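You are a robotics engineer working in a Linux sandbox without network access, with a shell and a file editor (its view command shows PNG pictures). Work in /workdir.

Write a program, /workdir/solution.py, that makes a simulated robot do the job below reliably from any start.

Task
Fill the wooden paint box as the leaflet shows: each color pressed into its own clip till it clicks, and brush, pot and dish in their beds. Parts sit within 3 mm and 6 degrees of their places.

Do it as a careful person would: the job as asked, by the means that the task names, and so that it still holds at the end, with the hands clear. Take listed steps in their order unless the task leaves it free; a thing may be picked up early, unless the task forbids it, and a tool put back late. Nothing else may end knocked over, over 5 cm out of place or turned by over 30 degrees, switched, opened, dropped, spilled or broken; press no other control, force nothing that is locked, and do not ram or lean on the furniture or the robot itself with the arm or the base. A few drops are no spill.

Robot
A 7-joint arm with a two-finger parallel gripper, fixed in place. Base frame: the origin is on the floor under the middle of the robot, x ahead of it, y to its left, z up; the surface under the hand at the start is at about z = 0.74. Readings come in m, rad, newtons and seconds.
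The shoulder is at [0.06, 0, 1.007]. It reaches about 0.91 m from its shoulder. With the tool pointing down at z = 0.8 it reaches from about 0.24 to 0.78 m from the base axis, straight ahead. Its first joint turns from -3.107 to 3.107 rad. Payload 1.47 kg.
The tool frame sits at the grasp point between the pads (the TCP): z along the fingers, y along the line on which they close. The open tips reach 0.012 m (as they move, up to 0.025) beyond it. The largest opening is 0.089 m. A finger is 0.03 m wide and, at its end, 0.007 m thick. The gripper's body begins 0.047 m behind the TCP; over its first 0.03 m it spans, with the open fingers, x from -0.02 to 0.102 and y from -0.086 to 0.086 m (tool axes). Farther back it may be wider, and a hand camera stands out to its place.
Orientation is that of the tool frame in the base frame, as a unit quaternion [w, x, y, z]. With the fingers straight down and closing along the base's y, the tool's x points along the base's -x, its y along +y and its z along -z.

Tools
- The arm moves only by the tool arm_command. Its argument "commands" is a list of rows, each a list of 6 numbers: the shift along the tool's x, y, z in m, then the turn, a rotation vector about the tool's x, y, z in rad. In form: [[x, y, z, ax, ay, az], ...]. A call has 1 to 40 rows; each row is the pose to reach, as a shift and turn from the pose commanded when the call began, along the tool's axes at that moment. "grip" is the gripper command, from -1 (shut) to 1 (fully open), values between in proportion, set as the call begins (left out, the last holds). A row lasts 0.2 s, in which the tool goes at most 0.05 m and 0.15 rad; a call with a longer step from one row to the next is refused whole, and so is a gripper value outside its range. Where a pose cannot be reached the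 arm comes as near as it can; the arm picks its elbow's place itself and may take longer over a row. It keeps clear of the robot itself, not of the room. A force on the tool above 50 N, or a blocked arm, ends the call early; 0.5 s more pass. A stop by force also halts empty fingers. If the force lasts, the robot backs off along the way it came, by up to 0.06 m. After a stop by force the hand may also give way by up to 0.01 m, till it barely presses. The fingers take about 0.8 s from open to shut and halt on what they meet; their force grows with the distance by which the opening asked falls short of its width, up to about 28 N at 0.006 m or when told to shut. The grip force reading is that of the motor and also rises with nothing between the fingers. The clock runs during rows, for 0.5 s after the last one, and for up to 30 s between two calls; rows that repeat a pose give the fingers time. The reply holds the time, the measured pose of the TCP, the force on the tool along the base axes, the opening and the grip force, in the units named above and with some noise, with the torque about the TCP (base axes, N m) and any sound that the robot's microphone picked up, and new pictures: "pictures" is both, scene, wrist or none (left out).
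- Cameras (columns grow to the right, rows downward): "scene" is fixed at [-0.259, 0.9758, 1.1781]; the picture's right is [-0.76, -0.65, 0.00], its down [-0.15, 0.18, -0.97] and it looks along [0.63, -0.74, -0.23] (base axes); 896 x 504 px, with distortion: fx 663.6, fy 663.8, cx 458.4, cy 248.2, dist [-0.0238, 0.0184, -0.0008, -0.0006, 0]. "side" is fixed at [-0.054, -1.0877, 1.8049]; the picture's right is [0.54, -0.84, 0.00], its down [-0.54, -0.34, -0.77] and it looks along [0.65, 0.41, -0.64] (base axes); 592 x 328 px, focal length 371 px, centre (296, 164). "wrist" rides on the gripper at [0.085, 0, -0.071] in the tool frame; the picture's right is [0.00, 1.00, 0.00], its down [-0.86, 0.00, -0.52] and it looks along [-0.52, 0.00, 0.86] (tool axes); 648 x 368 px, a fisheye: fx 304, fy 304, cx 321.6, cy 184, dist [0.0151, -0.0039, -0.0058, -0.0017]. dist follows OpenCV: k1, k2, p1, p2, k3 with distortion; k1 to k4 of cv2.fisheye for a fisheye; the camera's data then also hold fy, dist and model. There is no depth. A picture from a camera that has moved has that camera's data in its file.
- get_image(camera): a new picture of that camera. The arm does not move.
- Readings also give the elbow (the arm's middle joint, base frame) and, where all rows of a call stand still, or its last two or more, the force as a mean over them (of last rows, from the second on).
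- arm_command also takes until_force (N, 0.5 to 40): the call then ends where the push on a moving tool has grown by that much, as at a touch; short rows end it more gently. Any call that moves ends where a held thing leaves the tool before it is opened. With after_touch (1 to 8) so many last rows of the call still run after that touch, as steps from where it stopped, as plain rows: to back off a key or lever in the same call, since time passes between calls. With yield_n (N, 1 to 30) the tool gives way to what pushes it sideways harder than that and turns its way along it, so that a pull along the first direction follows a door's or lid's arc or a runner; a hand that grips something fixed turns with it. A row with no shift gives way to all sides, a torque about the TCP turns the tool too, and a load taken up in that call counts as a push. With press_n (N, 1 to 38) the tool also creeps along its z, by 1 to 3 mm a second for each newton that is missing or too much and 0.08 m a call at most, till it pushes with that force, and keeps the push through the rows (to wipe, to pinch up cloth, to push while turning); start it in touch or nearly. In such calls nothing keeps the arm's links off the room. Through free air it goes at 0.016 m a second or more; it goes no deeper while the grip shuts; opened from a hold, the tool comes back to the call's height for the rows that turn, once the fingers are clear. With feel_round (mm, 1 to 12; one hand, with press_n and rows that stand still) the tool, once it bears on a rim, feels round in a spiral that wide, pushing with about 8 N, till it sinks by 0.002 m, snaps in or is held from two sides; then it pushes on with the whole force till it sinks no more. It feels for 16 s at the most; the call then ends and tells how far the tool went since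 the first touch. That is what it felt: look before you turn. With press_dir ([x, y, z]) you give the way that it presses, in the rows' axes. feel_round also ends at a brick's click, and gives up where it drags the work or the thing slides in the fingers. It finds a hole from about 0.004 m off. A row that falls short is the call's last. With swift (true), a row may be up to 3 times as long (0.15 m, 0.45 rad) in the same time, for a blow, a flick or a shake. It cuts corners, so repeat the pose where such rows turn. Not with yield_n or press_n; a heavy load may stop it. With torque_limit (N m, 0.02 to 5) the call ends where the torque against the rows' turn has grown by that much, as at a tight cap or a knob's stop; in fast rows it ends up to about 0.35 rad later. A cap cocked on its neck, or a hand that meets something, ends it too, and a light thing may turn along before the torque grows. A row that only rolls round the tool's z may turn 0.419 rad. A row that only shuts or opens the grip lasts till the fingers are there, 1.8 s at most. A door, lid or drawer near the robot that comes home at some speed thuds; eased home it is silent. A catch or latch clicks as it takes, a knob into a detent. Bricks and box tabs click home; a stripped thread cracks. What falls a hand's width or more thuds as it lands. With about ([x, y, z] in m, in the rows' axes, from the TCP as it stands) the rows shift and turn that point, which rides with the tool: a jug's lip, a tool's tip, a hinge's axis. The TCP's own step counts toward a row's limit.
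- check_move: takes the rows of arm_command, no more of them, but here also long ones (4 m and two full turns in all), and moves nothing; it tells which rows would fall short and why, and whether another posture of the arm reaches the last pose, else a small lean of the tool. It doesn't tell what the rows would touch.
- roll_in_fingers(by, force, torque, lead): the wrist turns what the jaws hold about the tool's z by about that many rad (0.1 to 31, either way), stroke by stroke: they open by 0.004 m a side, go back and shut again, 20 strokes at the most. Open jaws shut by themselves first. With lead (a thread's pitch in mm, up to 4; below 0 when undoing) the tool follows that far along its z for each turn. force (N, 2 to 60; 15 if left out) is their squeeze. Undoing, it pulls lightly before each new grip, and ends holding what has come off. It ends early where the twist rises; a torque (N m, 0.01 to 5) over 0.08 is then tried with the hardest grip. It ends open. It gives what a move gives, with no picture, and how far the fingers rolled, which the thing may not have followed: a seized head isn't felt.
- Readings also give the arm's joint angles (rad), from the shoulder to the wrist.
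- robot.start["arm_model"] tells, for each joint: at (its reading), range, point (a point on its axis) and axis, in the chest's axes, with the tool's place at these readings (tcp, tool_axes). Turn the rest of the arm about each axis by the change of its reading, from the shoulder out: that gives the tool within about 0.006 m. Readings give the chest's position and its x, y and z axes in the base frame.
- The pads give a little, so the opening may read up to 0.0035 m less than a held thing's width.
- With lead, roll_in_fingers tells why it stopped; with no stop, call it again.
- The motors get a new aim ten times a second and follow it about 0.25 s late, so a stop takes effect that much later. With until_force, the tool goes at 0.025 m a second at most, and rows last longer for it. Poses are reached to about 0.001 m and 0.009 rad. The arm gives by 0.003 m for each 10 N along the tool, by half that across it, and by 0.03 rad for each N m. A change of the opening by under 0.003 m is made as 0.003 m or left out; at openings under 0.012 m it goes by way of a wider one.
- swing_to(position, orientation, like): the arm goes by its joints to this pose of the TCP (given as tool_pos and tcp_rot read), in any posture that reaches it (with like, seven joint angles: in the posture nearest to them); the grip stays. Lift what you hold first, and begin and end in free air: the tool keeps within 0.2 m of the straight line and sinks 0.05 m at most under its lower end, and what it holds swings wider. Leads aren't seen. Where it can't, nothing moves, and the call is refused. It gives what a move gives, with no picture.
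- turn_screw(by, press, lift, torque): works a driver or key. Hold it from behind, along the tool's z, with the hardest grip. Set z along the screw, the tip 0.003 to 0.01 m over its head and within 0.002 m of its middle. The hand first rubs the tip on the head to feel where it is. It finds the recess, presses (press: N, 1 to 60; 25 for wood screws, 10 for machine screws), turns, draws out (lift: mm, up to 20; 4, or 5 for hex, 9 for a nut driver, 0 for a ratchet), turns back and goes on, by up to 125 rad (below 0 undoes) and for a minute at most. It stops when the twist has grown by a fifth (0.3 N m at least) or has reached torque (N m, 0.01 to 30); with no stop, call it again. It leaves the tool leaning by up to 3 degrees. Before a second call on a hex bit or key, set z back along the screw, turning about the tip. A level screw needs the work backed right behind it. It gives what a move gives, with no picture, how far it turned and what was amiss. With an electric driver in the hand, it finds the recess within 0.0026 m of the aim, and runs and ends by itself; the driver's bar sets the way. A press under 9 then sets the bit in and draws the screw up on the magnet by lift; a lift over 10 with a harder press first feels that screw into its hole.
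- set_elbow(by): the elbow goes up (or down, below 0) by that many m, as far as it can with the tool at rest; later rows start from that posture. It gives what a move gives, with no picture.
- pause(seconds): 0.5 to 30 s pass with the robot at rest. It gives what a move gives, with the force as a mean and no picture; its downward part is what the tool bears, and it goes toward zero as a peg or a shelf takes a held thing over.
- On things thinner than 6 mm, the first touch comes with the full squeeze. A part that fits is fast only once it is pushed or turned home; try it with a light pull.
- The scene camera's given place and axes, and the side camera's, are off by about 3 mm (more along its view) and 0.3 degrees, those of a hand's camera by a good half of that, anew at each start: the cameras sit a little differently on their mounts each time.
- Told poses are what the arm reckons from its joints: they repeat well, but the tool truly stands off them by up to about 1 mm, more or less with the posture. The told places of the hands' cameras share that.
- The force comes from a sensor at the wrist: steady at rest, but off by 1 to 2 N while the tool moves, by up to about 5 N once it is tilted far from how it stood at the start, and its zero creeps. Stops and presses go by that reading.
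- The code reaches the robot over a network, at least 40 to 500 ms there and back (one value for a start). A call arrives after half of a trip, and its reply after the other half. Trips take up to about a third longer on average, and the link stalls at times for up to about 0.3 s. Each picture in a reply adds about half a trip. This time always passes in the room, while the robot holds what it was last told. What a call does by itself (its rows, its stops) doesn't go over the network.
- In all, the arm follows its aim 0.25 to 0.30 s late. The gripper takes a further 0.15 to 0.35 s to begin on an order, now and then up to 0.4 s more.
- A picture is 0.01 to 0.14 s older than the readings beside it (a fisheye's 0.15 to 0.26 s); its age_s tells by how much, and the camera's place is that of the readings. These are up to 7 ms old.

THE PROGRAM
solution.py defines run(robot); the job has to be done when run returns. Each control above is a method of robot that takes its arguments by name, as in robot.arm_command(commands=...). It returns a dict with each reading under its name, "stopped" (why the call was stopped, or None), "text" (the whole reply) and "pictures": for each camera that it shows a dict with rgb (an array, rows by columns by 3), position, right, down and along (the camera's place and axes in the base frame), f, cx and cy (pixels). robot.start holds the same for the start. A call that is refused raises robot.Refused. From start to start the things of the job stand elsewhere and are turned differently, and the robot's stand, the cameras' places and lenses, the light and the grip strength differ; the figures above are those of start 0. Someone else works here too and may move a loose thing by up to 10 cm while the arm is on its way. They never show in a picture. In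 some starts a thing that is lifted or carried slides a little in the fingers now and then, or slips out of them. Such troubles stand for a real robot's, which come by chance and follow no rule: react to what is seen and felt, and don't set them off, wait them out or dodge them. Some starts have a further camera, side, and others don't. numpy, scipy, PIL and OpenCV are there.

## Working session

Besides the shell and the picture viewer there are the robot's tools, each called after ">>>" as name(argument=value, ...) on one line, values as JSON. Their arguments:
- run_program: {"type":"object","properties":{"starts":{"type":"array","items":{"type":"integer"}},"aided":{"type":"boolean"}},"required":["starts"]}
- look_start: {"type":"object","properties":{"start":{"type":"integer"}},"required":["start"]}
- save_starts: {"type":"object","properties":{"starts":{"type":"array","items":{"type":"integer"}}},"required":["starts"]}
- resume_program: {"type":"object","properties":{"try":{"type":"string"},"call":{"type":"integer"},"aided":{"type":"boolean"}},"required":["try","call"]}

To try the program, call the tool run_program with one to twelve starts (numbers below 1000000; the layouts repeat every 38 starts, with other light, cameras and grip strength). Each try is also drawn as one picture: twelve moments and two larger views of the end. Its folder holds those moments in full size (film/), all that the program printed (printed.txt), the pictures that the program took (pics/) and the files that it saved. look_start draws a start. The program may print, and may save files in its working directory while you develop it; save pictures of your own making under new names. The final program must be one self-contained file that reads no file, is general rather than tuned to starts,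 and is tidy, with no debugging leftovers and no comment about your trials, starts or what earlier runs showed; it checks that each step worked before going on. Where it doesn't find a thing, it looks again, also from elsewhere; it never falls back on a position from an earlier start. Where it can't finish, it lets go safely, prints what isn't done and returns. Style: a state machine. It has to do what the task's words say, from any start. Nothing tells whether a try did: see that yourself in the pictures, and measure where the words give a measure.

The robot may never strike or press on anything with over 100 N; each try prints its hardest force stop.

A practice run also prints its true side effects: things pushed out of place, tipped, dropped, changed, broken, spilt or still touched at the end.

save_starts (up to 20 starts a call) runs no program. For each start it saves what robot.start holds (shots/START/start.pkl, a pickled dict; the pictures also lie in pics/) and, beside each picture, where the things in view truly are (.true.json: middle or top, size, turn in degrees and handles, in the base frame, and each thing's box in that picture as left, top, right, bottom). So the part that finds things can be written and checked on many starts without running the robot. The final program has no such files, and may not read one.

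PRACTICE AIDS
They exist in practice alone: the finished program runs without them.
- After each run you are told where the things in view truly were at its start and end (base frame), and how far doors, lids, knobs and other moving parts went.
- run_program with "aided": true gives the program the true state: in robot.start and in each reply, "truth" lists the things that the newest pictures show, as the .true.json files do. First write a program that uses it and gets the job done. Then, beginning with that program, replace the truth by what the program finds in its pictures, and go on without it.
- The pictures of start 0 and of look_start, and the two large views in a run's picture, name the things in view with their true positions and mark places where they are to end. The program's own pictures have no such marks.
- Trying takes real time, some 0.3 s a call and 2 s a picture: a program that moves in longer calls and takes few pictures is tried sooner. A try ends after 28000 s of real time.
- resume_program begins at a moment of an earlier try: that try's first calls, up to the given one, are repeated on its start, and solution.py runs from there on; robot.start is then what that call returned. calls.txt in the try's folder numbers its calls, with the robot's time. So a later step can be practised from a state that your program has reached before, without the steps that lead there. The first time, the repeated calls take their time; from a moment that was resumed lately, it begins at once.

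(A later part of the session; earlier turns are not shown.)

View /workdir/v/a.png

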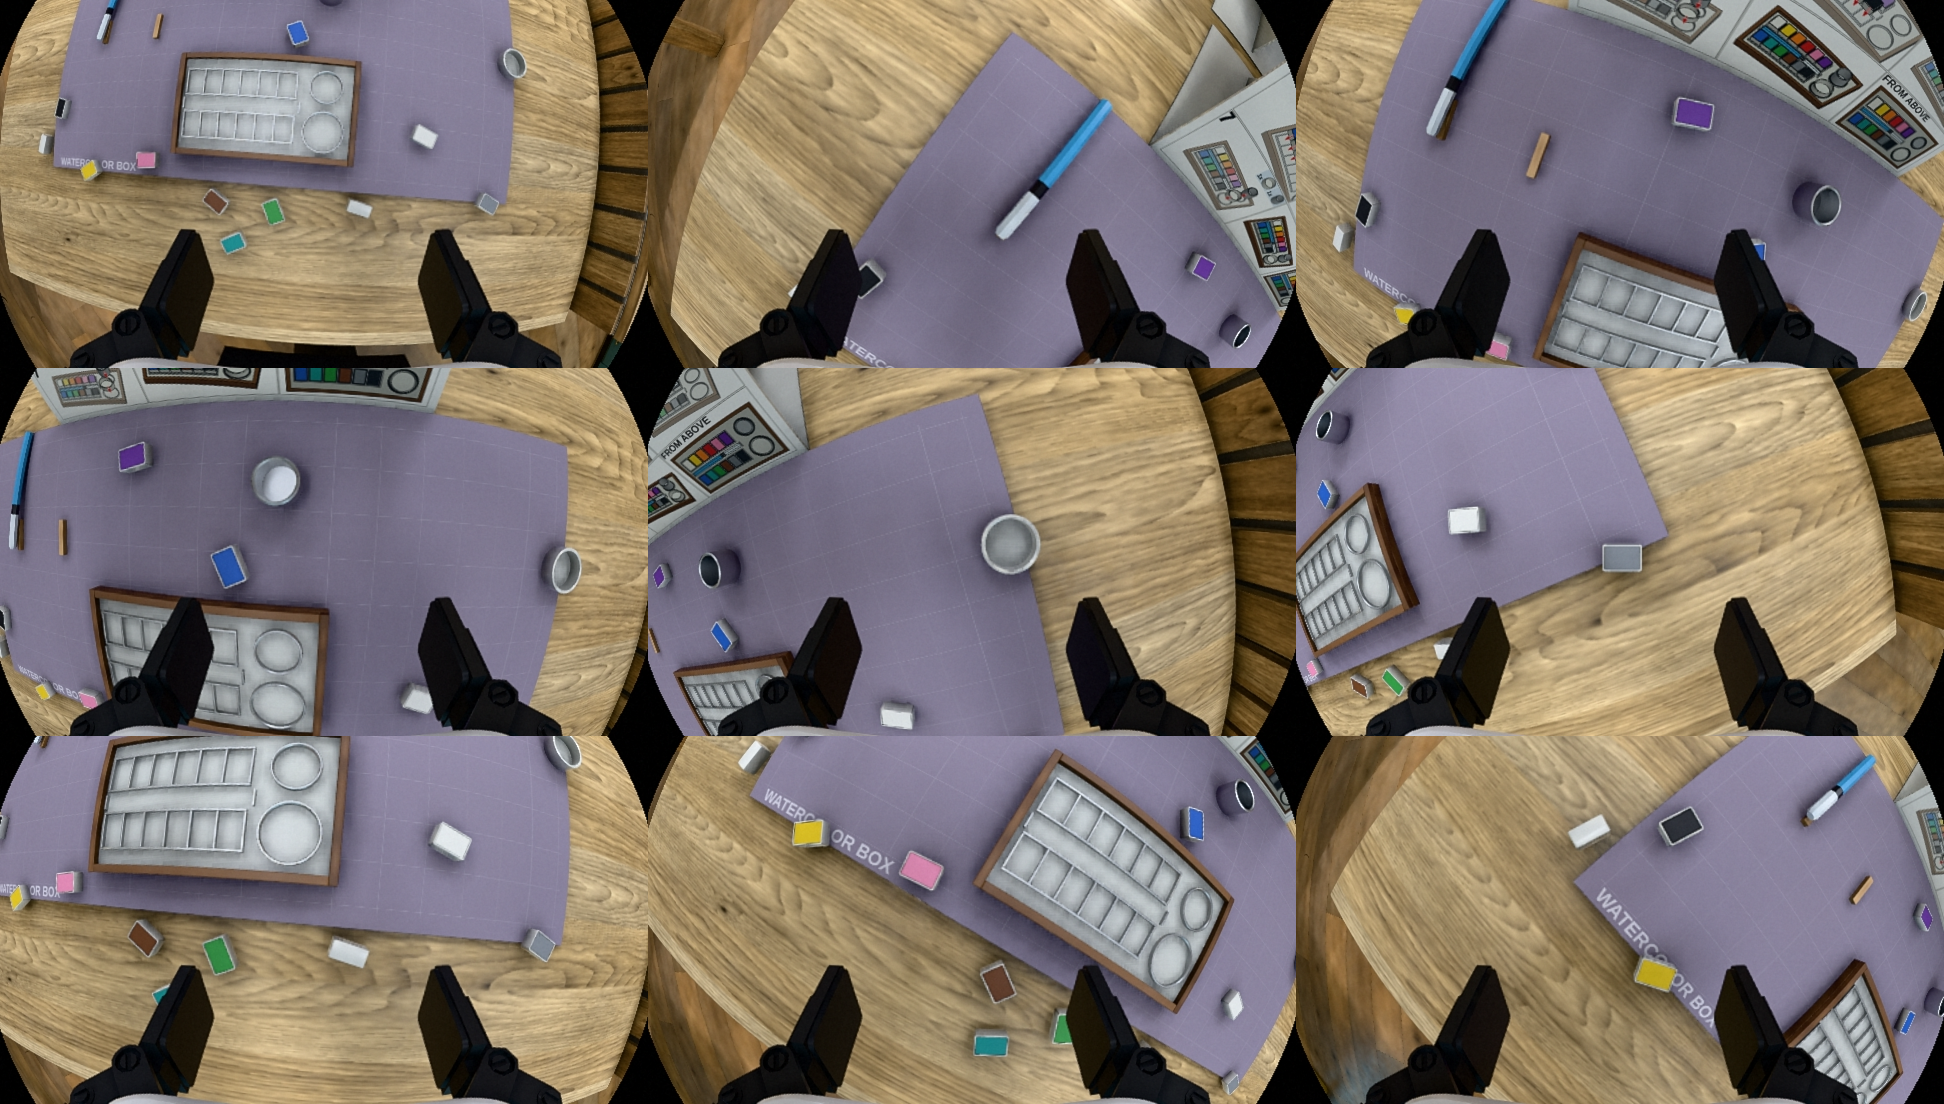

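View /workdir/v/b.png

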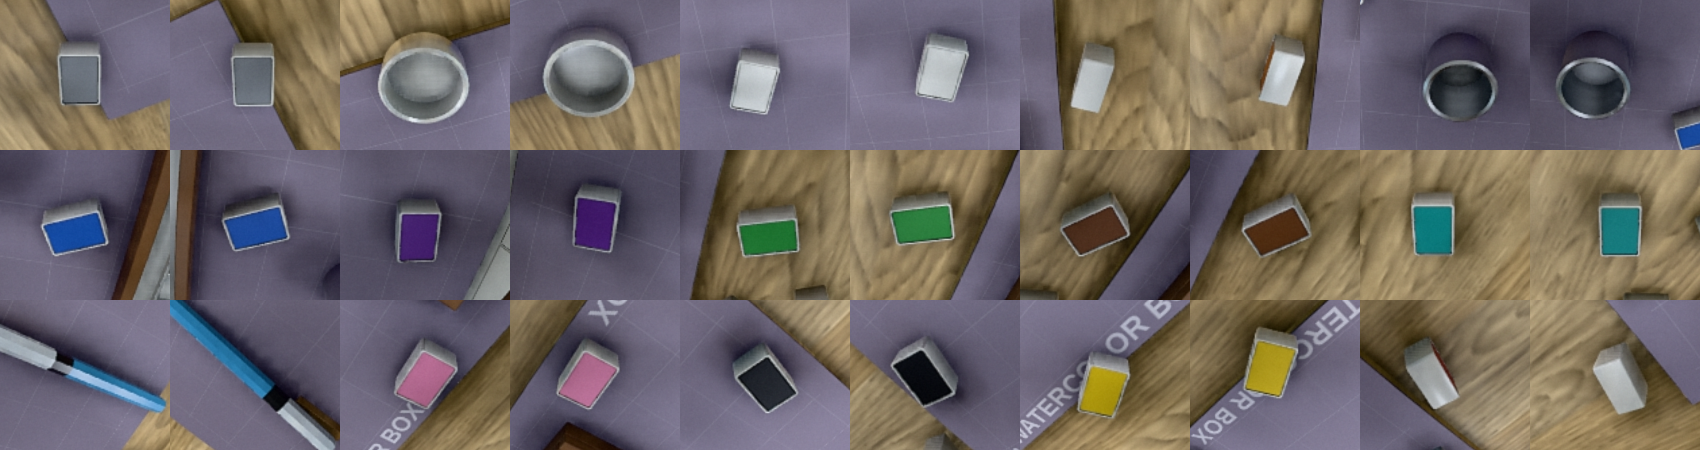

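```bash
cd /workdir && ls && ls runs src && wc -l src/* && cat src/a_head.py
```

```text
ba.py
base.py
cam.py
dev_collect.py
m.py
pics
runs
shots
solution.py
src
start0
tab.py
truth.py
v
runs:
002_start1
004_start0
005_start0
006_start0
007_start0
008_start34

src:
a_head.py
b_view.py
d_world.py
e_arm.py
  177 src/a_head.py
   64 src/b_view.py
  101 src/d_world.py
   84 src/e_arm.py
  426 total
"""Fill the watercolor box as its leaflet shows, using the wrist camera, touch and hearing."""
import itertools
from dataclasses import dataclass, field

import cv2
import numpy as np
from scipy.optimize import linear_sum_assignment
from scipy.spatial.transform import Rotation

# The kit, in metres. The box frame has its origin under the middle of the box,
# x along the box toward the ring beds, y toward the leaflet and z up.
FAR_ROW = ("white", "yellow", "orange", "red", "pink", "purple")
NEAR_ROW = ("blue", "teal", "green", "brown", "grey", "black")
COLORS = FAR_ROW + NEAR_ROW
LEAFLET_ORDER = COLORS + ("brush", "dish", "pot")
PLACES = {name: (-0.096 + 0.025 * (i % 6), 0.029 if i < 6 else -0.029) for i, name in enumerate(COLORS)}
PLACES.update(brush=(-0.0315, 0.0), dish=(0.080, -0.029), pot=(0.080, 0.030))
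HALF_SIZES = {"pan": np.array([0.011, 0.016, 0.008]), "brush": np.array([0.076, 0.006, 0.006]),
              "dish": np.array([0.024, 0.024, 0.010]), "pot": np.array([0.019, 0.019, 0.017])}
BOX_HALF = np.array([0.123, 0.070])
BOX_HEIGHT, BOX_WALL, BOX_FLOOR, CLIP_TOP = 0.020, 0.008, 0.012, 0.017
MAT_HALF, MAT_THICKNESS, MAT_FROM_BOX = np.array([0.38, 0.18]), 0.009, 0.075
LEAFLET_HALF, LEAFLET_LEAN = np.array([0.21, 0.15]), np.radians(31)
ROUGH_TABLE_HEIGHT = 0.74

# The robot.
SHOULDER = np.array([0.06, 0.0, 1.007])
WRIST_BACK, WRIST_SIDE, WRIST_REACH = 0.247, 0.076, (0.2, 0.640)
CAMERA_PLACE, CAMERA_AXIS = np.array([0.085, 0.0, -0.071]), np.array([-0.52, 0.0, 0.854])
FULL_OPENING = 0.089
MAX_TWIST = np.radians(155)
UP = np.array([0.0, 0.0, 1.0])


# ---------------------------------------------------------------- poses

def unit(vector):
    return vector / (np.linalg.norm(vector, axis=-1, keepdims=True) + 1e-12)


def wrap(angle):
    return (angle + np.pi) % (2 * np.pi) - np.pi


def turn(rotvec):
    return Rotation.from_rotvec(np.array(rotvec, float)).as_matrix()


def rotvec_of(axes):
    return Rotation.from_matrix(np.array(axes)).as_rotvec()


def make_pose(position=(0, 0, 0), axes=np.eye(3)):
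    """A 4 x 4 pose, or a stack of them."""
    position, axes = np.asarray(position, float), np.asarray(axes, float)
    pose = np.zeros(np.broadcast_shapes(position.shape[:-1], axes.shape[:-2]) + (4, 4))
    pose[..., :3, :3], pose[..., :3, 3], pose[..., 3, 3] = axes, position, 1
    return pose


def apply(pose, points):
    return points @ np.swapaxes(pose[..., :3, :3], -1, -2) + pose[..., None, :3, 3]


def shifted(pose, shift):
    return make_pose(pose[..., :3, 3] + shift, pose[..., :3, :3])


def turned_about(pose, point, rotvec):
    spin = turn(rotvec)
    return make_pose(point + spin @ (pose[:3, 3] - point), spin @ pose[:3, :3])


def level(heading):
    return np.array([np.cos(heading), np.sin(heading), 0.0])


def heading_of(vector):
    return np.arctan2(vector[1], vector[0])


def azimuth(point):
    return heading_of(point - SHOULDER)


def angle_between(a, b):
    return np.arccos(np.clip(np.sum(unit(a) * unit(b), axis=-1), -1, 1))


def swing(start, end):
    """The shortest turn, as a rotation vector, from one direction to another."""
    return unit(np.cross(start, end)) * angle_between(start, end)


def pointing_down(heading):
    """Tool axes with the fingers down and the camera standing out toward this heading."""
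    return np.column_stack([level(heading), level(heading - np.pi / 2), -UP])


def lean_and_twist(tool):
    """The tool's lean from straight down, and the camera's heading off the outward direction."""
    lean = swing(-UP, tool[:3, 2])
    return lean, wrap(heading_of(turn(-lean) @ tool[:3, 0]) - azimuth(tool[:3, 3]))


def tip_reach(opening):
    """How far the finger tips stand out beyond the TCP; their linkage swings as they close."""
    return np.sqrt(0.055 ** 2 - (opening / 2 - 0.009) ** 2) - 0.0295


def block_points(low, high, spacing):
    """Points on the surface of an upright block."""
    ticks = [np.linspace(a, b, max(2, int(np.ceil(abs(b - a) / spacing)) + 1)) for a, b in zip(low, high)]
    grid = np.array(list(itertools.product(*ticks)))
    return grid[(np.isclose(grid, low) | np.isclose(grid, high)).any(axis=1)]


def finger_blocks(opening):
    """Tip, shank and linkage of both fingers, as (low, high) corners in the tool frame."""
    pad, tip = opening / 2, tip_reach(opening)
    parts = [((-0.015, pad, tip - 0.018), (0.015, pad + 0.007, tip)),
             ((-0.015, pad, tip - 0.040), (0.015, pad + 0.012, tip - 0.018)),
             ((-0.017, pad - 0.003, tip - 0.058), (0.017, pad + 0.024, tip - 0.040)),
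             ((-0.020, pad - 0.003, tip - 0.090), (0.020, pad + 0.042, tip - 0.055))]
    return [(np.array(low) * (1, side, 1), np.array(high) * (1, side, 1)) for side in (1, -1) for low, high in parts]


def fingertip_points(opening):
    blocks = finger_blocks(opening)
    return np.vstack([block_points(*blocks[i], 0.0075) for i in (0, 1, 4, 5)])


def hand_points(opening):
    """Points on the linkage, palm, camera and wrist."""
    blocks = finger_blocks(opening)
    return np.vstack([block_points(*blocks[i], 0.025) for i in (2, 3, 6, 7)]
                     + [block_points((0.04, -0.025, -0.11), (0.102, 0.025, -0.047), 0.025),
                        block_points((-0.04, -0.055, -0.16), (0.04, 0.055, -0.07), 0.045),
                        block_points((-0.05, -0.05, -0.30), (0.05, 0.05, -0.16), 0.05)])


def wrist_centre(tools):
    along = tools[..., :3, 2]
    bend = tools[..., :3, 3] - WRIST_BACK * along
    inward = SHOULDER - bend
    return bend + WRIST_SIDE * unit(inward - np.sum(inward * along, -1, keepdims=True) * along)


def reachable(tools):
    wrist = wrist_centre(tools) - SHOULDER
    stretch = np.linalg.norm(wrist, axis=-1)
    outward = unit((tools[..., :3, 3] - SHOULDER) * (1, 1, 0))
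    return (stretch > WRIST_REACH[0]) & (stretch < WRIST_REACH[1]) & (np.sum(wrist * outward, -1) > 0.1)


def line_between(start, goal, step=0.045, spin=0.13):
    """Tool poses from start to goal that never twist the wrist through its stop."""
    (lean_a, twist_a), (lean_b, twist_b) = lean_and_twist(start), lean_and_twist(goal)
    a, b = start[:3, 3], goal[:3, 3]
    nearest = min(np.hypot(*(a - SHOULDER)[:2]), np.hypot(*(b - SHOULDER)[:2]), 0.3)
    heading_a = azimuth(a) + twist_a
    heading_b = azimuth(b) + twist_b

    def at(share):
        offset = a + share * (b - a) - SHOULDER
        offset[:2] *= max(1.0, nearest / np.hypot(*offset[:2]))
        lean = turn(lean_a + share * (lean_b - lean_a))
        return make_pose(SHOULDER + offset, lean @ pointing_down(heading_a + share * (heading_b - heading_a)))

    angle = np.hypot(heading_b - heading_a, np.linalg.norm(lean_b - lean_a))
    length = np.linalg.norm(np.diff([at(s)[:3, 3] for s in np.linspace(0, 1, 9)], axis=0), axis=1).max() * 8
    count = int(max(1, np.ceil(length / step), np.ceil(angle * 1.1 / spin)))
    return [at(k / count) for k in range(1, count + 1)]


class Setback(Exception):
    """A step did not work; the state machine decides how to go on."""
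```

```bash
cd /workdir && cat src/b_view.py src/d_world.py
```

```text
# ---------------------------------------------------------------- the wrist camera

class View:
    """A wrist picture with its fisheye model, the tool's pose and a mask of what the fingers leave free."""

    def __init__(self, picture, tool, opening, mount):
        self.rgb, self.tool = picture["rgb"], tool
        self.focal = np.array([picture["f"], picture.get("fy", picture["f"])])
        self.centre = np.array([picture["cx"], picture["cy"]])
        self.dist = np.asarray(picture["dist"])
        told_axes = Rotation.from_matrix(np.column_stack([picture[k] for k in ("right", "down", "along")]))
        self.told = make_pose(picture["position"], told_axes.as_matrix())
        self.set_mount(mount)
        self.free = self.free_pixels(opening)
        self.smooth = cv2.GaussianBlur(self.rgb.astype(np.float32), (0, 0), 0.7)

    def set_mount(self, mount):
        """Corrects the told place of the camera by a pose in its own axes."""
        self.pose = self.told @ mount
        self.position = self.pose[:3, 3]

    def project(self, points):
        local = (points - self.position) @ self.pose[:3, :3]
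        radius = np.hypot(local[..., 0], local[..., 1]) + 1e-12
        angle = np.arctan2(radius, local[..., 2])
        bent = angle * np.polyval(np.r_[self.dist[::-1], 1], np.minimum(angle, 1.3) ** 2)
        return self.centre + self.focal * local[..., :2] * (bent / radius)[..., None]

    def rays(self, pixels):
        flat = (pixels - self.centre) / self.focal
        bent = angle = np.linalg.norm(flat, axis=-1, keepdims=True)
        for _ in range(4):
            angle = bent / np.polyval(np.r_[self.dist[::-1], 1], angle ** 2)
        return np.concatenate([unit(flat) * np.sin(angle), np.cos(angle)], -1) @ self.pose[:3, :3].T

    def on_level(self, pixels, height):
        rays = self.rays(pixels)
        return self.position + rays * (height - self.position[2]) / np.minimum(rays[..., 2:], -1e-3)

    def free_pixels(self, opening):
        rows, columns = np.indices(self.rgb.shape[:2])
        free = (np.hypot(columns - self.centre[0], rows - self.centre[1]) < 1.02 * self.focal[0]).astype(np.uint8)
        free[:2] = free[-2:] = free[:, :2] = free[:, -2:] = 0
        for low, high in finger_blocks(opening):
            outline = self.project(apply(self.tool, block_points(low, high, 0.02)))
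            cv2.fillConvexPoly(free, cv2.convexHull(outline.round().astype(np.int32)), 0)
        return cv2.erode(free, np.ones((3, 3), np.uint8))

    def sees(self, pixels):
        return read_at(self.free, pixels, cv2.INTER_NEAREST) > 0

    def colors(self, pixels):
        return read_at(self.smooth, pixels)


def read_at(image, pixels, method=cv2.INTER_LINEAR):
    """The image's values at any array of (column, row) places; zero outside it."""
    flat = pixels.reshape(-1, 2)
    padded = np.zeros((len(flat) // 1024 + 1, 1024, 2), np.float32)
    padded.reshape(-1, 2)[:len(flat)] = flat
    values = cv2.remap(image, padded, None, method).reshape((-1,) + image.shape[2:])
    return values[:len(flat)].reshape(pixels.shape[:-1] + image.shape[2:])


# ---------------------------------------------------------------- the table and what stands on it

def kind_of(name):
    return "pan" if name in COLORS or name.startswith("blank") else name


def block_distance(points, pose, half):
    """Signed distance of points from a block."""
    beyond = np.abs((points - pose[:3, 3]) @ pose[:3, :3]) - half
    return np.linalg.norm(np.maximum(beyond, 0), axis=-1) + np.minimum(beyond.max(axis=-1), 0)


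@dataclass
class World:
    box: np.ndarray
    mat: np.ndarray
    things: dict = field(default_factory=dict)
    rests: list = field(default_factory=list)

    @property
    def mat_height(self):
        return self.mat[2, 3]

    def on_mat(self, points, margin=0.0):
        local = (points - self.mat[:3, 3]) @ self.mat[:3, :3]
        return (np.abs(local[..., :2]) < MAT_HALF - margin).all(axis=-1)

    def in_box(self, points, margin=0.0):
        local = (points - self.box[:3, 3]) @ self.box[:3, :3]
        return (np.abs(local[..., :2]) < BOX_HALF - margin).all(axis=-1)

    def ground(self, points):
        return self.mat_height + np.where(self.in_box(points), BOX_FLOOR, np.where(self.on_mat(points), 0, -MAT_THICKNESS))

    def place_of(self, name):
        return self.box @ make_pose((*PLACES[name], BOX_FLOOR + HALF_SIZES[kind_of(name)][2]))

    def leaflet(self):
        foot = make_pose((0, MAT_HALF[1] - 0.004, -MAT_THICKNESS), turn((-LEAFLET_LEAN, 0, 0)))
        return self.mat @ foot @ make_pose((0, 0.1, LEAFLET_HALF[1])), np.array([LEAFLET_HALF[0], 0.1, LEAFLET_HALF[1]]) + 0.004

    def obstacles(self, without=None):
        """Everything that the hand must keep off, as (pose, half size) blocks."""
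        blocks = [(self.mat @ make_pose((0, 0, -MAT_THICKNESS - 0.1)), np.array([2, 2, 0.1])),
                  (self.mat @ make_pose((0, 0, -0.1)), np.r_[MAT_HALF, 0.1]),
                  (self.mat @ make_pose((MAT_HALF[0] + 0.43, 0, 0)), np.array([0.2, 2, 0.25])),
                  (self.box, np.r_[BOX_HALF, CLIP_TOP]), self.leaflet()]
        for axis, side in itertools.product((0, 1), (1, -1)):
            middle, half = np.zeros(3), np.r_[BOX_HALF, BOX_HEIGHT]
            middle[axis], half[axis] = side * (BOX_HALF[axis] - BOX_WALL / 2), BOX_WALL / 2
            blocks.append((self.box @ make_pose(middle), half))
        return blocks + self.rests + [(pose, HALF_SIZES[kind_of(name)]) for name, pose in self.things.items()
                                      if name != without]

    def clearance(self, tools, points, without=None, blocks=None):
        """For each tool pose, the least distance of these tool-frame points from the obstacles."""
        cloud = apply(np.asarray(tools), points)
        middles = cloud.mean(axis=-2)
        size = np.linalg.norm(points - points.mean(axis=0), axis=1).max()
        least = np.full(cloud.shape[:-2], 0.05)
        for pose, half in self.obstacles(without) if blocks is None else blocks:
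            near = block_distance(middles, pose, half) < size + 0.05
            if near.any():
                least[near] = np.minimum(least[near], block_distance(cloud[near], pose, half).min(axis=-1))
        return least

    def roomy(self, tools, opening, load=None, without=None, margin=0.012):
        """Which tool poses are in reach and well clear of everything, with the points of a load in the hand."""
        tools = np.asarray(tools)
        tips = fingertip_points(opening)[::3]
        tips = tips if load is None else np.vstack([tips, load])
        return (reachable(tools) & (self.clearance(tools, hand_points(opening), without) > margin)
                & (self.clearance(tools, tips, without) > margin))

    def route(self, start, goal, opening, load=None, without=None):
        """Tool poses from start to goal, by way of higher and nearer ones where the direct line is blocked."""
        def via(tool, rise, pull):
            return shifted(tool, rise * UP - pull * level(azimuth(tool[:3, 3])) * (np.hypot(*tool[:2, 3]) > 0.55))

        ends_margin = min(self.clearance([start, goal], points, without).min()
                          for points in (hand_points(opening), fingertip_points(opening), load) if points is not None)
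        margin = min(0.012, ends_margin - 0.001)
        for rise, pull in [(0, 0), (0.03, 0), (0.03, 0.05), (0.07, 0), (0.06, 0.1), (0.12, 0.1), (0.12, 0.2)]:
            stops = [start, via(start, rise, pull), via(goal, rise, pull), goal] if rise else [start, goal]
            pairs = list(zip(stops, stops[1:]))
            fine = [pose for a, b in pairs for pose in line_between(a, b, 0.015)]
            if self.roomy(fine, opening, load, without, margin).all():
                return [pose for a, b in pairs for pose in line_between(a, b)]
        raise Setback("no clear way there")

    def viewpoint(self, target, heading, distance=0.165, leans=(0, 10, 20, 30, 40, -10)):
        """A tool pose whose camera looks at the target from this side, leaning outward only as far as it must."""
        for lean, farther in itertools.product(np.radians(leans), (0, 0.025)):
            axes = pointing_down(heading)
            tool = make_pose(target - axes @ (CAMERA_PLACE + (distance + farther) * CAMERA_AXIS), axes)
            tool = turned_about(tool, target, lean * level(azimuth(target) - np.pi / 2))
            if abs(lean_and_twist(tool)[1]) < MAX_TWIST and self.roomy([tool], FULL_OPENING, margin=0.015)[0]:
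                return tool
        return None
```

```bash
cd /workdir && cat src/e_arm.py dev_collect.py ba.py cam.py truth.py m.py
```

```text
# ---------------------------------------------------------------- the arm

class Arm:
    """Sends poses to the robot and keeps track of the commanded pose and the latest readings."""

    def __init__(self, robot):
        self.robot, self.mount, self.snaps = robot, np.eye(4), 0
        self.read(robot.start)
        self.aim = self.tool

    def read(self, reply):
        w, x, y, z = reply["tcp_rot"]
        self.reply, self.opening = reply, reply["finger_gap"]
        self.tool = make_pose(reply["tool_pos"], Rotation.from_quat([x, y, z, w]).as_matrix())
        self.force = np.array(reply.get("mean force", reply["contact_force"]))
        heard = " ".join(line for line in reply["text"].splitlines() if line.startswith("heard"))
        self.snaps += "snap" in heard or "click" in heard

    def view(self):
        """The picture of the latest reply, or else a new one."""
        pictures = self.reply.get("pictures") or {}
        if "wrist" not in pictures:
            pictures = self.robot.get_image(camera="wrist")["pictures"]
        return View(pictures["wrist"], self.tool, self.opening, self.mount)

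    def rows_to(self, poses):
        steps = np.linalg.inv(self.aim) @ np.array(poses)
        return np.hstack([steps[:, :3, 3], rotvec_of(steps[:, :3, :3])]).tolist()

    def send(self, poses, opening=None, picture=False, **options):
        """One call through these poses. Tells whether it ran to its end."""
        if opening is not None:
            options["grip"] = float(np.clip(2 * opening / FULL_OPENING - 1, -1, 1))
        if picture:
            options["pictures"] = "wrist"
        self.read(self.robot.arm_command(commands=self.rows_to(poses), **options))
        self.aim = poses[-1]
        if self.reply["stopped"]:
            self.aim = self.tool
        elif np.linalg.norm(self.force) < 2:
            self.resync()
        return not self.reply["stopped"]

    def resync(self):
        """In free air the commanded pose cannot be far from the measured one."""
        slip = np.linalg.inv(self.aim) @ self.tool
        if np.linalg.norm(slip[:3, 3]) > 0.002 or np.linalg.norm(rotvec_of(slip[:3, :3])) > 0.02:
            self.aim = self.tool

    def follow(self, poses, opening=None, picture=False):
        """Goes through free air, in as many calls as it takes."""
        poses = list(poses) + [poses[-1]] * (2 if picture else 0)
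        while poses:
            turns = np.linalg.norm(np.array(self.rows_to(poses[:40]))[:, 3:], axis=1)
            count = int(np.argmax(turns > 2.8)) or len(turns)
            part, poses = poses[:count], poses[count:]
            done = self.send(part, opening, picture and not poses)
            if not done or np.linalg.norm(self.tool[:3, 3] - part[-1][:3, 3]) > 0.004 or self.aim_missed(part[-1]):
                raise Setback(f"the arm did not get there ({self.reply['stopped']})")
            opening = None

    def aim_missed(self, goal):
        return np.linalg.norm(rotvec_of(goal[:3, :3].T @ self.tool[:3, :3])) > 0.03

    def feel(self, goal, force=2.5, step=0.002):
        """Goes straight toward the goal until it touches. Tells whether it touched."""
        count = int(np.clip(np.ceil(np.linalg.norm(goal[:3, 3] - self.aim[:3, 3]) / step), 1, 40))
        poses = [make_pose(position, goal[:3, :3])
                 for position in np.linspace(self.aim[:3, 3], goal[:3, 3], count + 1)[1:]]
        return not self.send(poses, until_force=force)

    def set_opening(self, opening, picture=False):
        self.send([self.aim], opening, picture)

    def swing_to(self, goal):
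        """Goes by the joints into the plain elbow-up posture."""
        x, y, z, w = Rotation.from_matrix(goal[:3, :3]).as_quat().tolist()
        like = [azimuth(goal[:3, 3]), 0.0, 0.0, 2.0, 0.0, 1.3, -lean_and_twist(goal)[1]]
        self.read(self.robot.swing_to(position=goal[:3, 3].tolist(), orientation=[w, x, y, z],
                                      like=[float(angle) for angle in like]))
        self.aim = goal
        self.resync()


import pickle
def run(robot):
    arm=Arm(robot)
    rng=np.random.default_rng(0)
    T={}
    def upd():
        for t in arm.reply.get('truth',[]): T[t['name']]=t
    D=[]
    def snap(tag):
        upd(); D.append(dict(tag=tag,picture=arm.reply['pictures']['wrist'],tool=arm.tool,opening=arm.opening,truth=dict(T),joints=arm.reply['joint angles']))
        if 0: print(tag,arm.reply['time_s'],np.round(arm.tool[:3,3],3),np.round(arm.reply['joint angles'],1),np.degrees(lean_and_twist(arm.tool)[1]).round(),np.degrees(np.linalg.norm(lean_and_twist(arm.tool)[0])).round())
    snap('start')
    home=make_pose((0.48,0.08,1.05),turn(0.45*level(-np.pi/2))@pointing_down(0.1))
    arm.swing_to(home); arm.follow([home],picture=True); snap('home')
    b=np.array(T['wooden paint box']['centre'])-[0,0,0.01]
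    box=make_pose(b,turn((0,0,-np.pi/2)))
    W=World(box,box@make_pose((0,MAT_FROM_BOX,0)))
    def go(tool,tag):
        if tool is None: print('NO VIEW',tag); return
        try:
            arm.follow(W.route(arm.aim,tool,FULL_OPENING),picture=True); snap(tag)
        except Setback as e: print('SETBACK',tag,e,arm.reply['text'])
    for x in (0.36,0.15,-0.15,-0.36):
        pass
    for u,v in [(-0.33,0.12),(-0.11,0.12),(0.11,0.12),(0.33,0.12),(0.33,-0.1),(0.11,-0.1),(-0.11,-0.1),(-0.33,-0.1)]:
        p=apply(box,np.array([[u,v,0]]))[0]
        go(W.viewpoint(p,azimuth(p),0.26,leans=(25,15,35,5,45)),'survey')
    for n,t in T.items():
        k=n.split()[0] if 'pan' in n else n.split()[-1]
        if k in LEAFLET_ORDER: W.things[k]=make_pose(t['centre'],turn((0,0,np.radians(t['yaw']))))
    for u,h,d in [(0,0,0.2),(-0.02,np.pi/2,0.17),(0.02,-np.pi/2,0.17),(0,0.7,0.15)]:
        go(W.viewpoint(apply(box,np.array([[u,0,0.015]]))[0],h,d),'box')
    side=1
    for k in sorted(W.things,key=lambda k:azimuth(W.things[k][:3,3])):
        p=W.things[k][:3,3]+rng.normal(0,0.004,3)*[1,1,0]
        for s in (side,-side):
            go(W.viewpoint(p,azimuth(p)+s*np.pi/2),'close '+k)
        side=-side
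    pickle.dump(D,open('data.pkl','wb'))
import pickle,cv2,numpy as np,sys
from cam import *
from scipy.spatial.transform import Rotation as Rot
from scipy.optimize import least_squares
from scipy.ndimage import map_coordinates
L=pickle.load(open('runs/005_start0/looks.pkl','rb'))[:12]+pickle.load(open('runs/004_start0/looks.pkl','rb'))[4:]
C=[o['pictures']['wrist'] for o in L]
def corr(c,d):
    M=np.array([c['right'],c['down'],c['along']],float); U,_,V=np.linalg.svd(M); M=U@V
    M2=Rot.from_rotvec(d[3:6]).as_matrix()@M
    e=dict(c); e['right'],e['down'],e['along']=M2; e['position']=np.array(c['position'])+d[:3]@M
    e['cx']=c['cx']+d[6]*100; e['cy']=c['cy']+d[7]*100
    return e
def edges(g,cam):
    hu,hv,t,H,F=g
    E=[]
    for ax,sg in((0,1),(0,-1),(1,1),(1,-1)):
        h=(hu,hv); o=1-ax
        def line(d,z,half):
            s=np.arange(-half+0.006,half-0.005,0.004); P=np.zeros((len(s),3)); P[:,ax]=sg*d; P[:,o]=s; P[:,2]=z
            T=np.zeros(3);T[o]=1; N=np.zeros(3);N[ax]=sg
            return P,T,N
        E.append((ax,sg,line(h[ax],H,(.123,.07)[o]),line(h[ax],0,(.123,.07)[o]),line(h[ax]-t,H,(.115,.062)[o]),line(h[ax]-t,F,(.115,.062)[o])))
    return E
def world(x,P): return P@Rot.from_rotvec([x[4],x[5],x[3]]).as_matrix().T+x[:3]
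x=np.r_[0.535,0.05,0.749,-np.pi/2,0,0,np.zeros(8),0.123,0.07,0.008,0.02,0.012]
for it,rng in enumerate((8,5,3,3)):
    obs=[]
    for ci,c in enumerate(C):
        e=corr(c,x[6:14]); im=cv2.GaussianBlur(c['rgb'].astype(np.float32),(0,0),0.7)
        cb=(e['position']-x[:3])@Rot.from_rotvec([x[4],x[5],x[3]]).as_matrix()
        for ei,(ax,sg,*ls) in enumerate(edges(x[14:],None)):
            d=sg*cb[ax]; h=x[14+ax]
            for k in ([0] if d<h-0.005 else [])+([2] if d>h-0.006 else [3]):
                P,T,N=ls[k]
                a=proj(e,world(x,P)); b=proj(e,world(x,P+T*1e-4)); t=b-a; t/=np.linalg.norm(t,axis=1)[:,None]; n=t[:,::-1]*[1,-1]
                s=np.arange(-rng,rng+.01,.25)
                uv=a[:,None,None]+n[:,None,None]*s[None,:,None,None]+t[:,None,None]*np.arange(-2,3)[None,None,:,None]
                pr=np.stack([map_coordinates(im[...,j],[uv[...,1],uv[...,0]],order=1) for j in range(3)],-1).mean(2)
                g=np.linalg.norm(pr[:,4:]-pr[:,:-4],axis=-1); j=g.argmax(1)
                for i in range(len(P)):
                    if 0<j[i]<g.shape[1]-1 and g[i,j[i]]>8 and 12<a[i,0]<636 and 8<a[i,1]<360 and not(a[i,1]>225 and 100<abs(a[i,0]-322)) and np.hypot(a[i,0]-322,a[i,1]-184)<300:
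                        y0,y1,y2=g[i,j[i]-1:j[i]+2]; off=s[j[i]+2]+.25*.5*(y0-y2)/(y0-2*y1+y2)
                        obs.append((ci,ei,k,i,*(a[i]+n[i]*off),*n[i]))
    obs=np.array(obs); I=obs[:,:4].astype(int)
    def res(y):
        E=edges(y[14:],None); r=np.zeros(len(obs))
        P=np.array([E[e][2+k][0][i] for _,e,k,i in I]); W=world(y,P)
        for ci,c in enumerate(C):
            m=I[:,0]==ci; r[m]=((proj(corr(c,y[6:14]),W[m])-obs[m,4:6])*obs[m,6:]).sum(1)
        return np.r_[r,(y[17]-0.02)*1e5,y[12:14]*1e4]
    o=least_squares(res,x,loss='soft_l1',f_scale=0.3,x_scale=1e-3); x=o.x
    print(len(obs),np.median(abs(o.fun)),np.round(x[:3],4),np.round(np.degrees(x[3:6]),2),'cam',np.round(x[6:9]*1e3,2),np.round(np.degrees(x[9:12]),2),np.round(x[14:]*1e3,2))
print([round(float(np.median(abs(o.fun[:len(obs)][I[:,0]==ci]))),2) for ci in range(len(C))])
for z,name in((0.017,'a'),):
    u=np.arange(-.125,.12501,.0002); v=np.arange(.072,-.07201,-.0002); U,V=np.meshgrid(u,v)
    S=[]
    for c in C:
        uv=proj(corr(c,x[6:14]),world(x,np.stack([U,V,U*0+z],-1))).astype(np.float32)
        im=cv2.remap(c['rgb'].astype(np.float32),uv[...,0],uv[...,1],cv2.INTER_CUBIC); im[im.sum(-1)<120]=np.nan; S.append(im)
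    M=np.nan_to_num(np.nanmedian(S,0)); cv2.imwrite('v/a.png',np.clip((M[...,::-1]-80)*1.8,0,255)); g=M.mean(-1)
    np.save('v/g.npy',g)
def samp(P):
    S=[]
    for c in C:
        uv=proj(corr(c,x[6:14]),world(x,P)); v=map_coordinates(c['rgb'].mean(-1),[uv[...,1],uv[...,0]],order=1); v[v<45]=np.nan; S.append(v)
    return np.nanmedian(S,0)
from scipy.optimize import minimize
th=np.linspace(0,2*np.pi,120,endpoint=False)
def ring(p):
    f=lambda r:np.nanmean(samp(np.stack([p[0]+r*np.cos(th),p[1]+r*np.sin(th),th*0+p[3]],-1)/1e3))
    return -(2*f(p[2])-f(p[2]-1.6)-f(p[2]+1.6))
for p in([80,30,21,17.],[80,-30,26,17.]):
    o=minimize(ring,p,method='Nelder-Mead',options=dict(initial_simplex=np.vstack([p,p+np.eye(4)*.7]),xatol=.02,fatol=.02)); print(o.x.round(2),o.fun)
def line(p,ax,lo,hi):
    s=np.linspace(lo,hi,40)
    def f(d):
        P=np.zeros((40,3));P[:,ax]=d;P[:,1-ax]=s;P[:,2]=p[1]; return np.nanmean(samp(P/1e3))
    return -(2*f(p[0])-f(p[0]-1.6)-f(p[0]+1.6))
for d,ax,lo,hi in[(-108.5+25*k,0,15,43) for k in range(7)]+[(v,1,-100,40) for v in(46.5,11.5,-11.5,-46.5)]+[(-110,0,-6,6),(47,0,-6,6)]:
    p=np.array([d,17.]); o=minimize(line,p,args=(ax,lo,hi),method='Nelder-Mead',options=dict(initial_simplex=np.vstack([p,p+np.eye(2)*.5]),xatol=.02,fatol=.02)); print(o.x.round(2),end='')
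import numpy as np, cv2, json
def load(prefix):
    c=json.load(open(prefix+'.json')); c['rgb']=cv2.imread(prefix+'.png')[:,:,::-1].copy(); return c
def proj(c,P):
    P=np.asarray(P,float)
    M=np.array([c['right'],c['down'],c['along']],float)
    q=(P-np.array(c['position']))@M.T
    x,y,z=q[...,0],q[...,1],q[...,2]
    fy=c.get('fy',c['f'])
    if c.get('model')=='fisheye':
        r=np.hypot(x,y)+1e-12; th=np.arctan2(r,z); k=c['dist']; t2=th*th
        d=th*(1+t2*(k[0]+t2*(k[1]+t2*(k[2]+t2*k[3]))))/r
        return np.stack([c['cx']+c['f']*x*d,c['cy']+fy*y*d],-1)
    x=x/z;y=y/z
    if 'dist' in c:
        k1,k2,p1,p2,k3=c['dist']; r2=x*x+y*y; d=1+r2*(k1+r2*(k2+r2*k3))
        x,y=x*d+2*p1*x*y+p2*(r2+2*x*x), y*d+p1*(r2+2*y*y)+2*p2*x*y
    return np.stack([c['cx']+c['f']*x,c['cy']+fy*y],-1)
def rect(c,cx,cy,z,hw,hh,res):
    # picture up = +x, right = -y
    ys=cy+hw-np.arange(int(2*hw/res)+1)*res; xs=cx+hh-np.arange(int(2*hh/res)+1)*res
    X,Y=np.meshgrid(xs,ys,indexing='ij')
    uv=proj(c,np.stack([X,Y,np.full_like(X,z)],-1)).astype(np.float32)
    return cv2.remap(c['rgb'],uv[...,0],uv[...,1],cv2.INTER_CUBIC)
import json,glob,numpy as np
def truth(s):
    T={}
    for f in glob.glob(f'shots/{s}/pics/*.true.json'):
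        for t in json.load(open(f))['things']: T[t['name']]=t
    return T
import cv2,numpy as np,sys
def mont(files,out,cols,scale=1.0):
    ims=[cv2.imread(f) for f in files]
    ims=[cv2.resize(i,None,fx=scale,fy=scale,interpolation=cv2.INTER_CUBIC if scale>1 else cv2.INTER_AREA) for i in ims]
    h=max(i.shape[0] for i in ims);w=max(i.shape[1] for i in ims)
    rows=(len(ims)+cols-1)//cols
    M=np.zeros((rows*h,cols*w,3),np.uint8)
    for k,i in enumerate(ims):
        M[k//cols*h:k//cols*h+i.shape[0],k%cols*w:k%cols*w+i.shape[1]]=i
    cv2.imwrite(out,M)
if __name__=='__main__':
    mont(sys.argv[4:],sys.argv[1],int(sys.argv[2]),float(sys.argv[3]))
```

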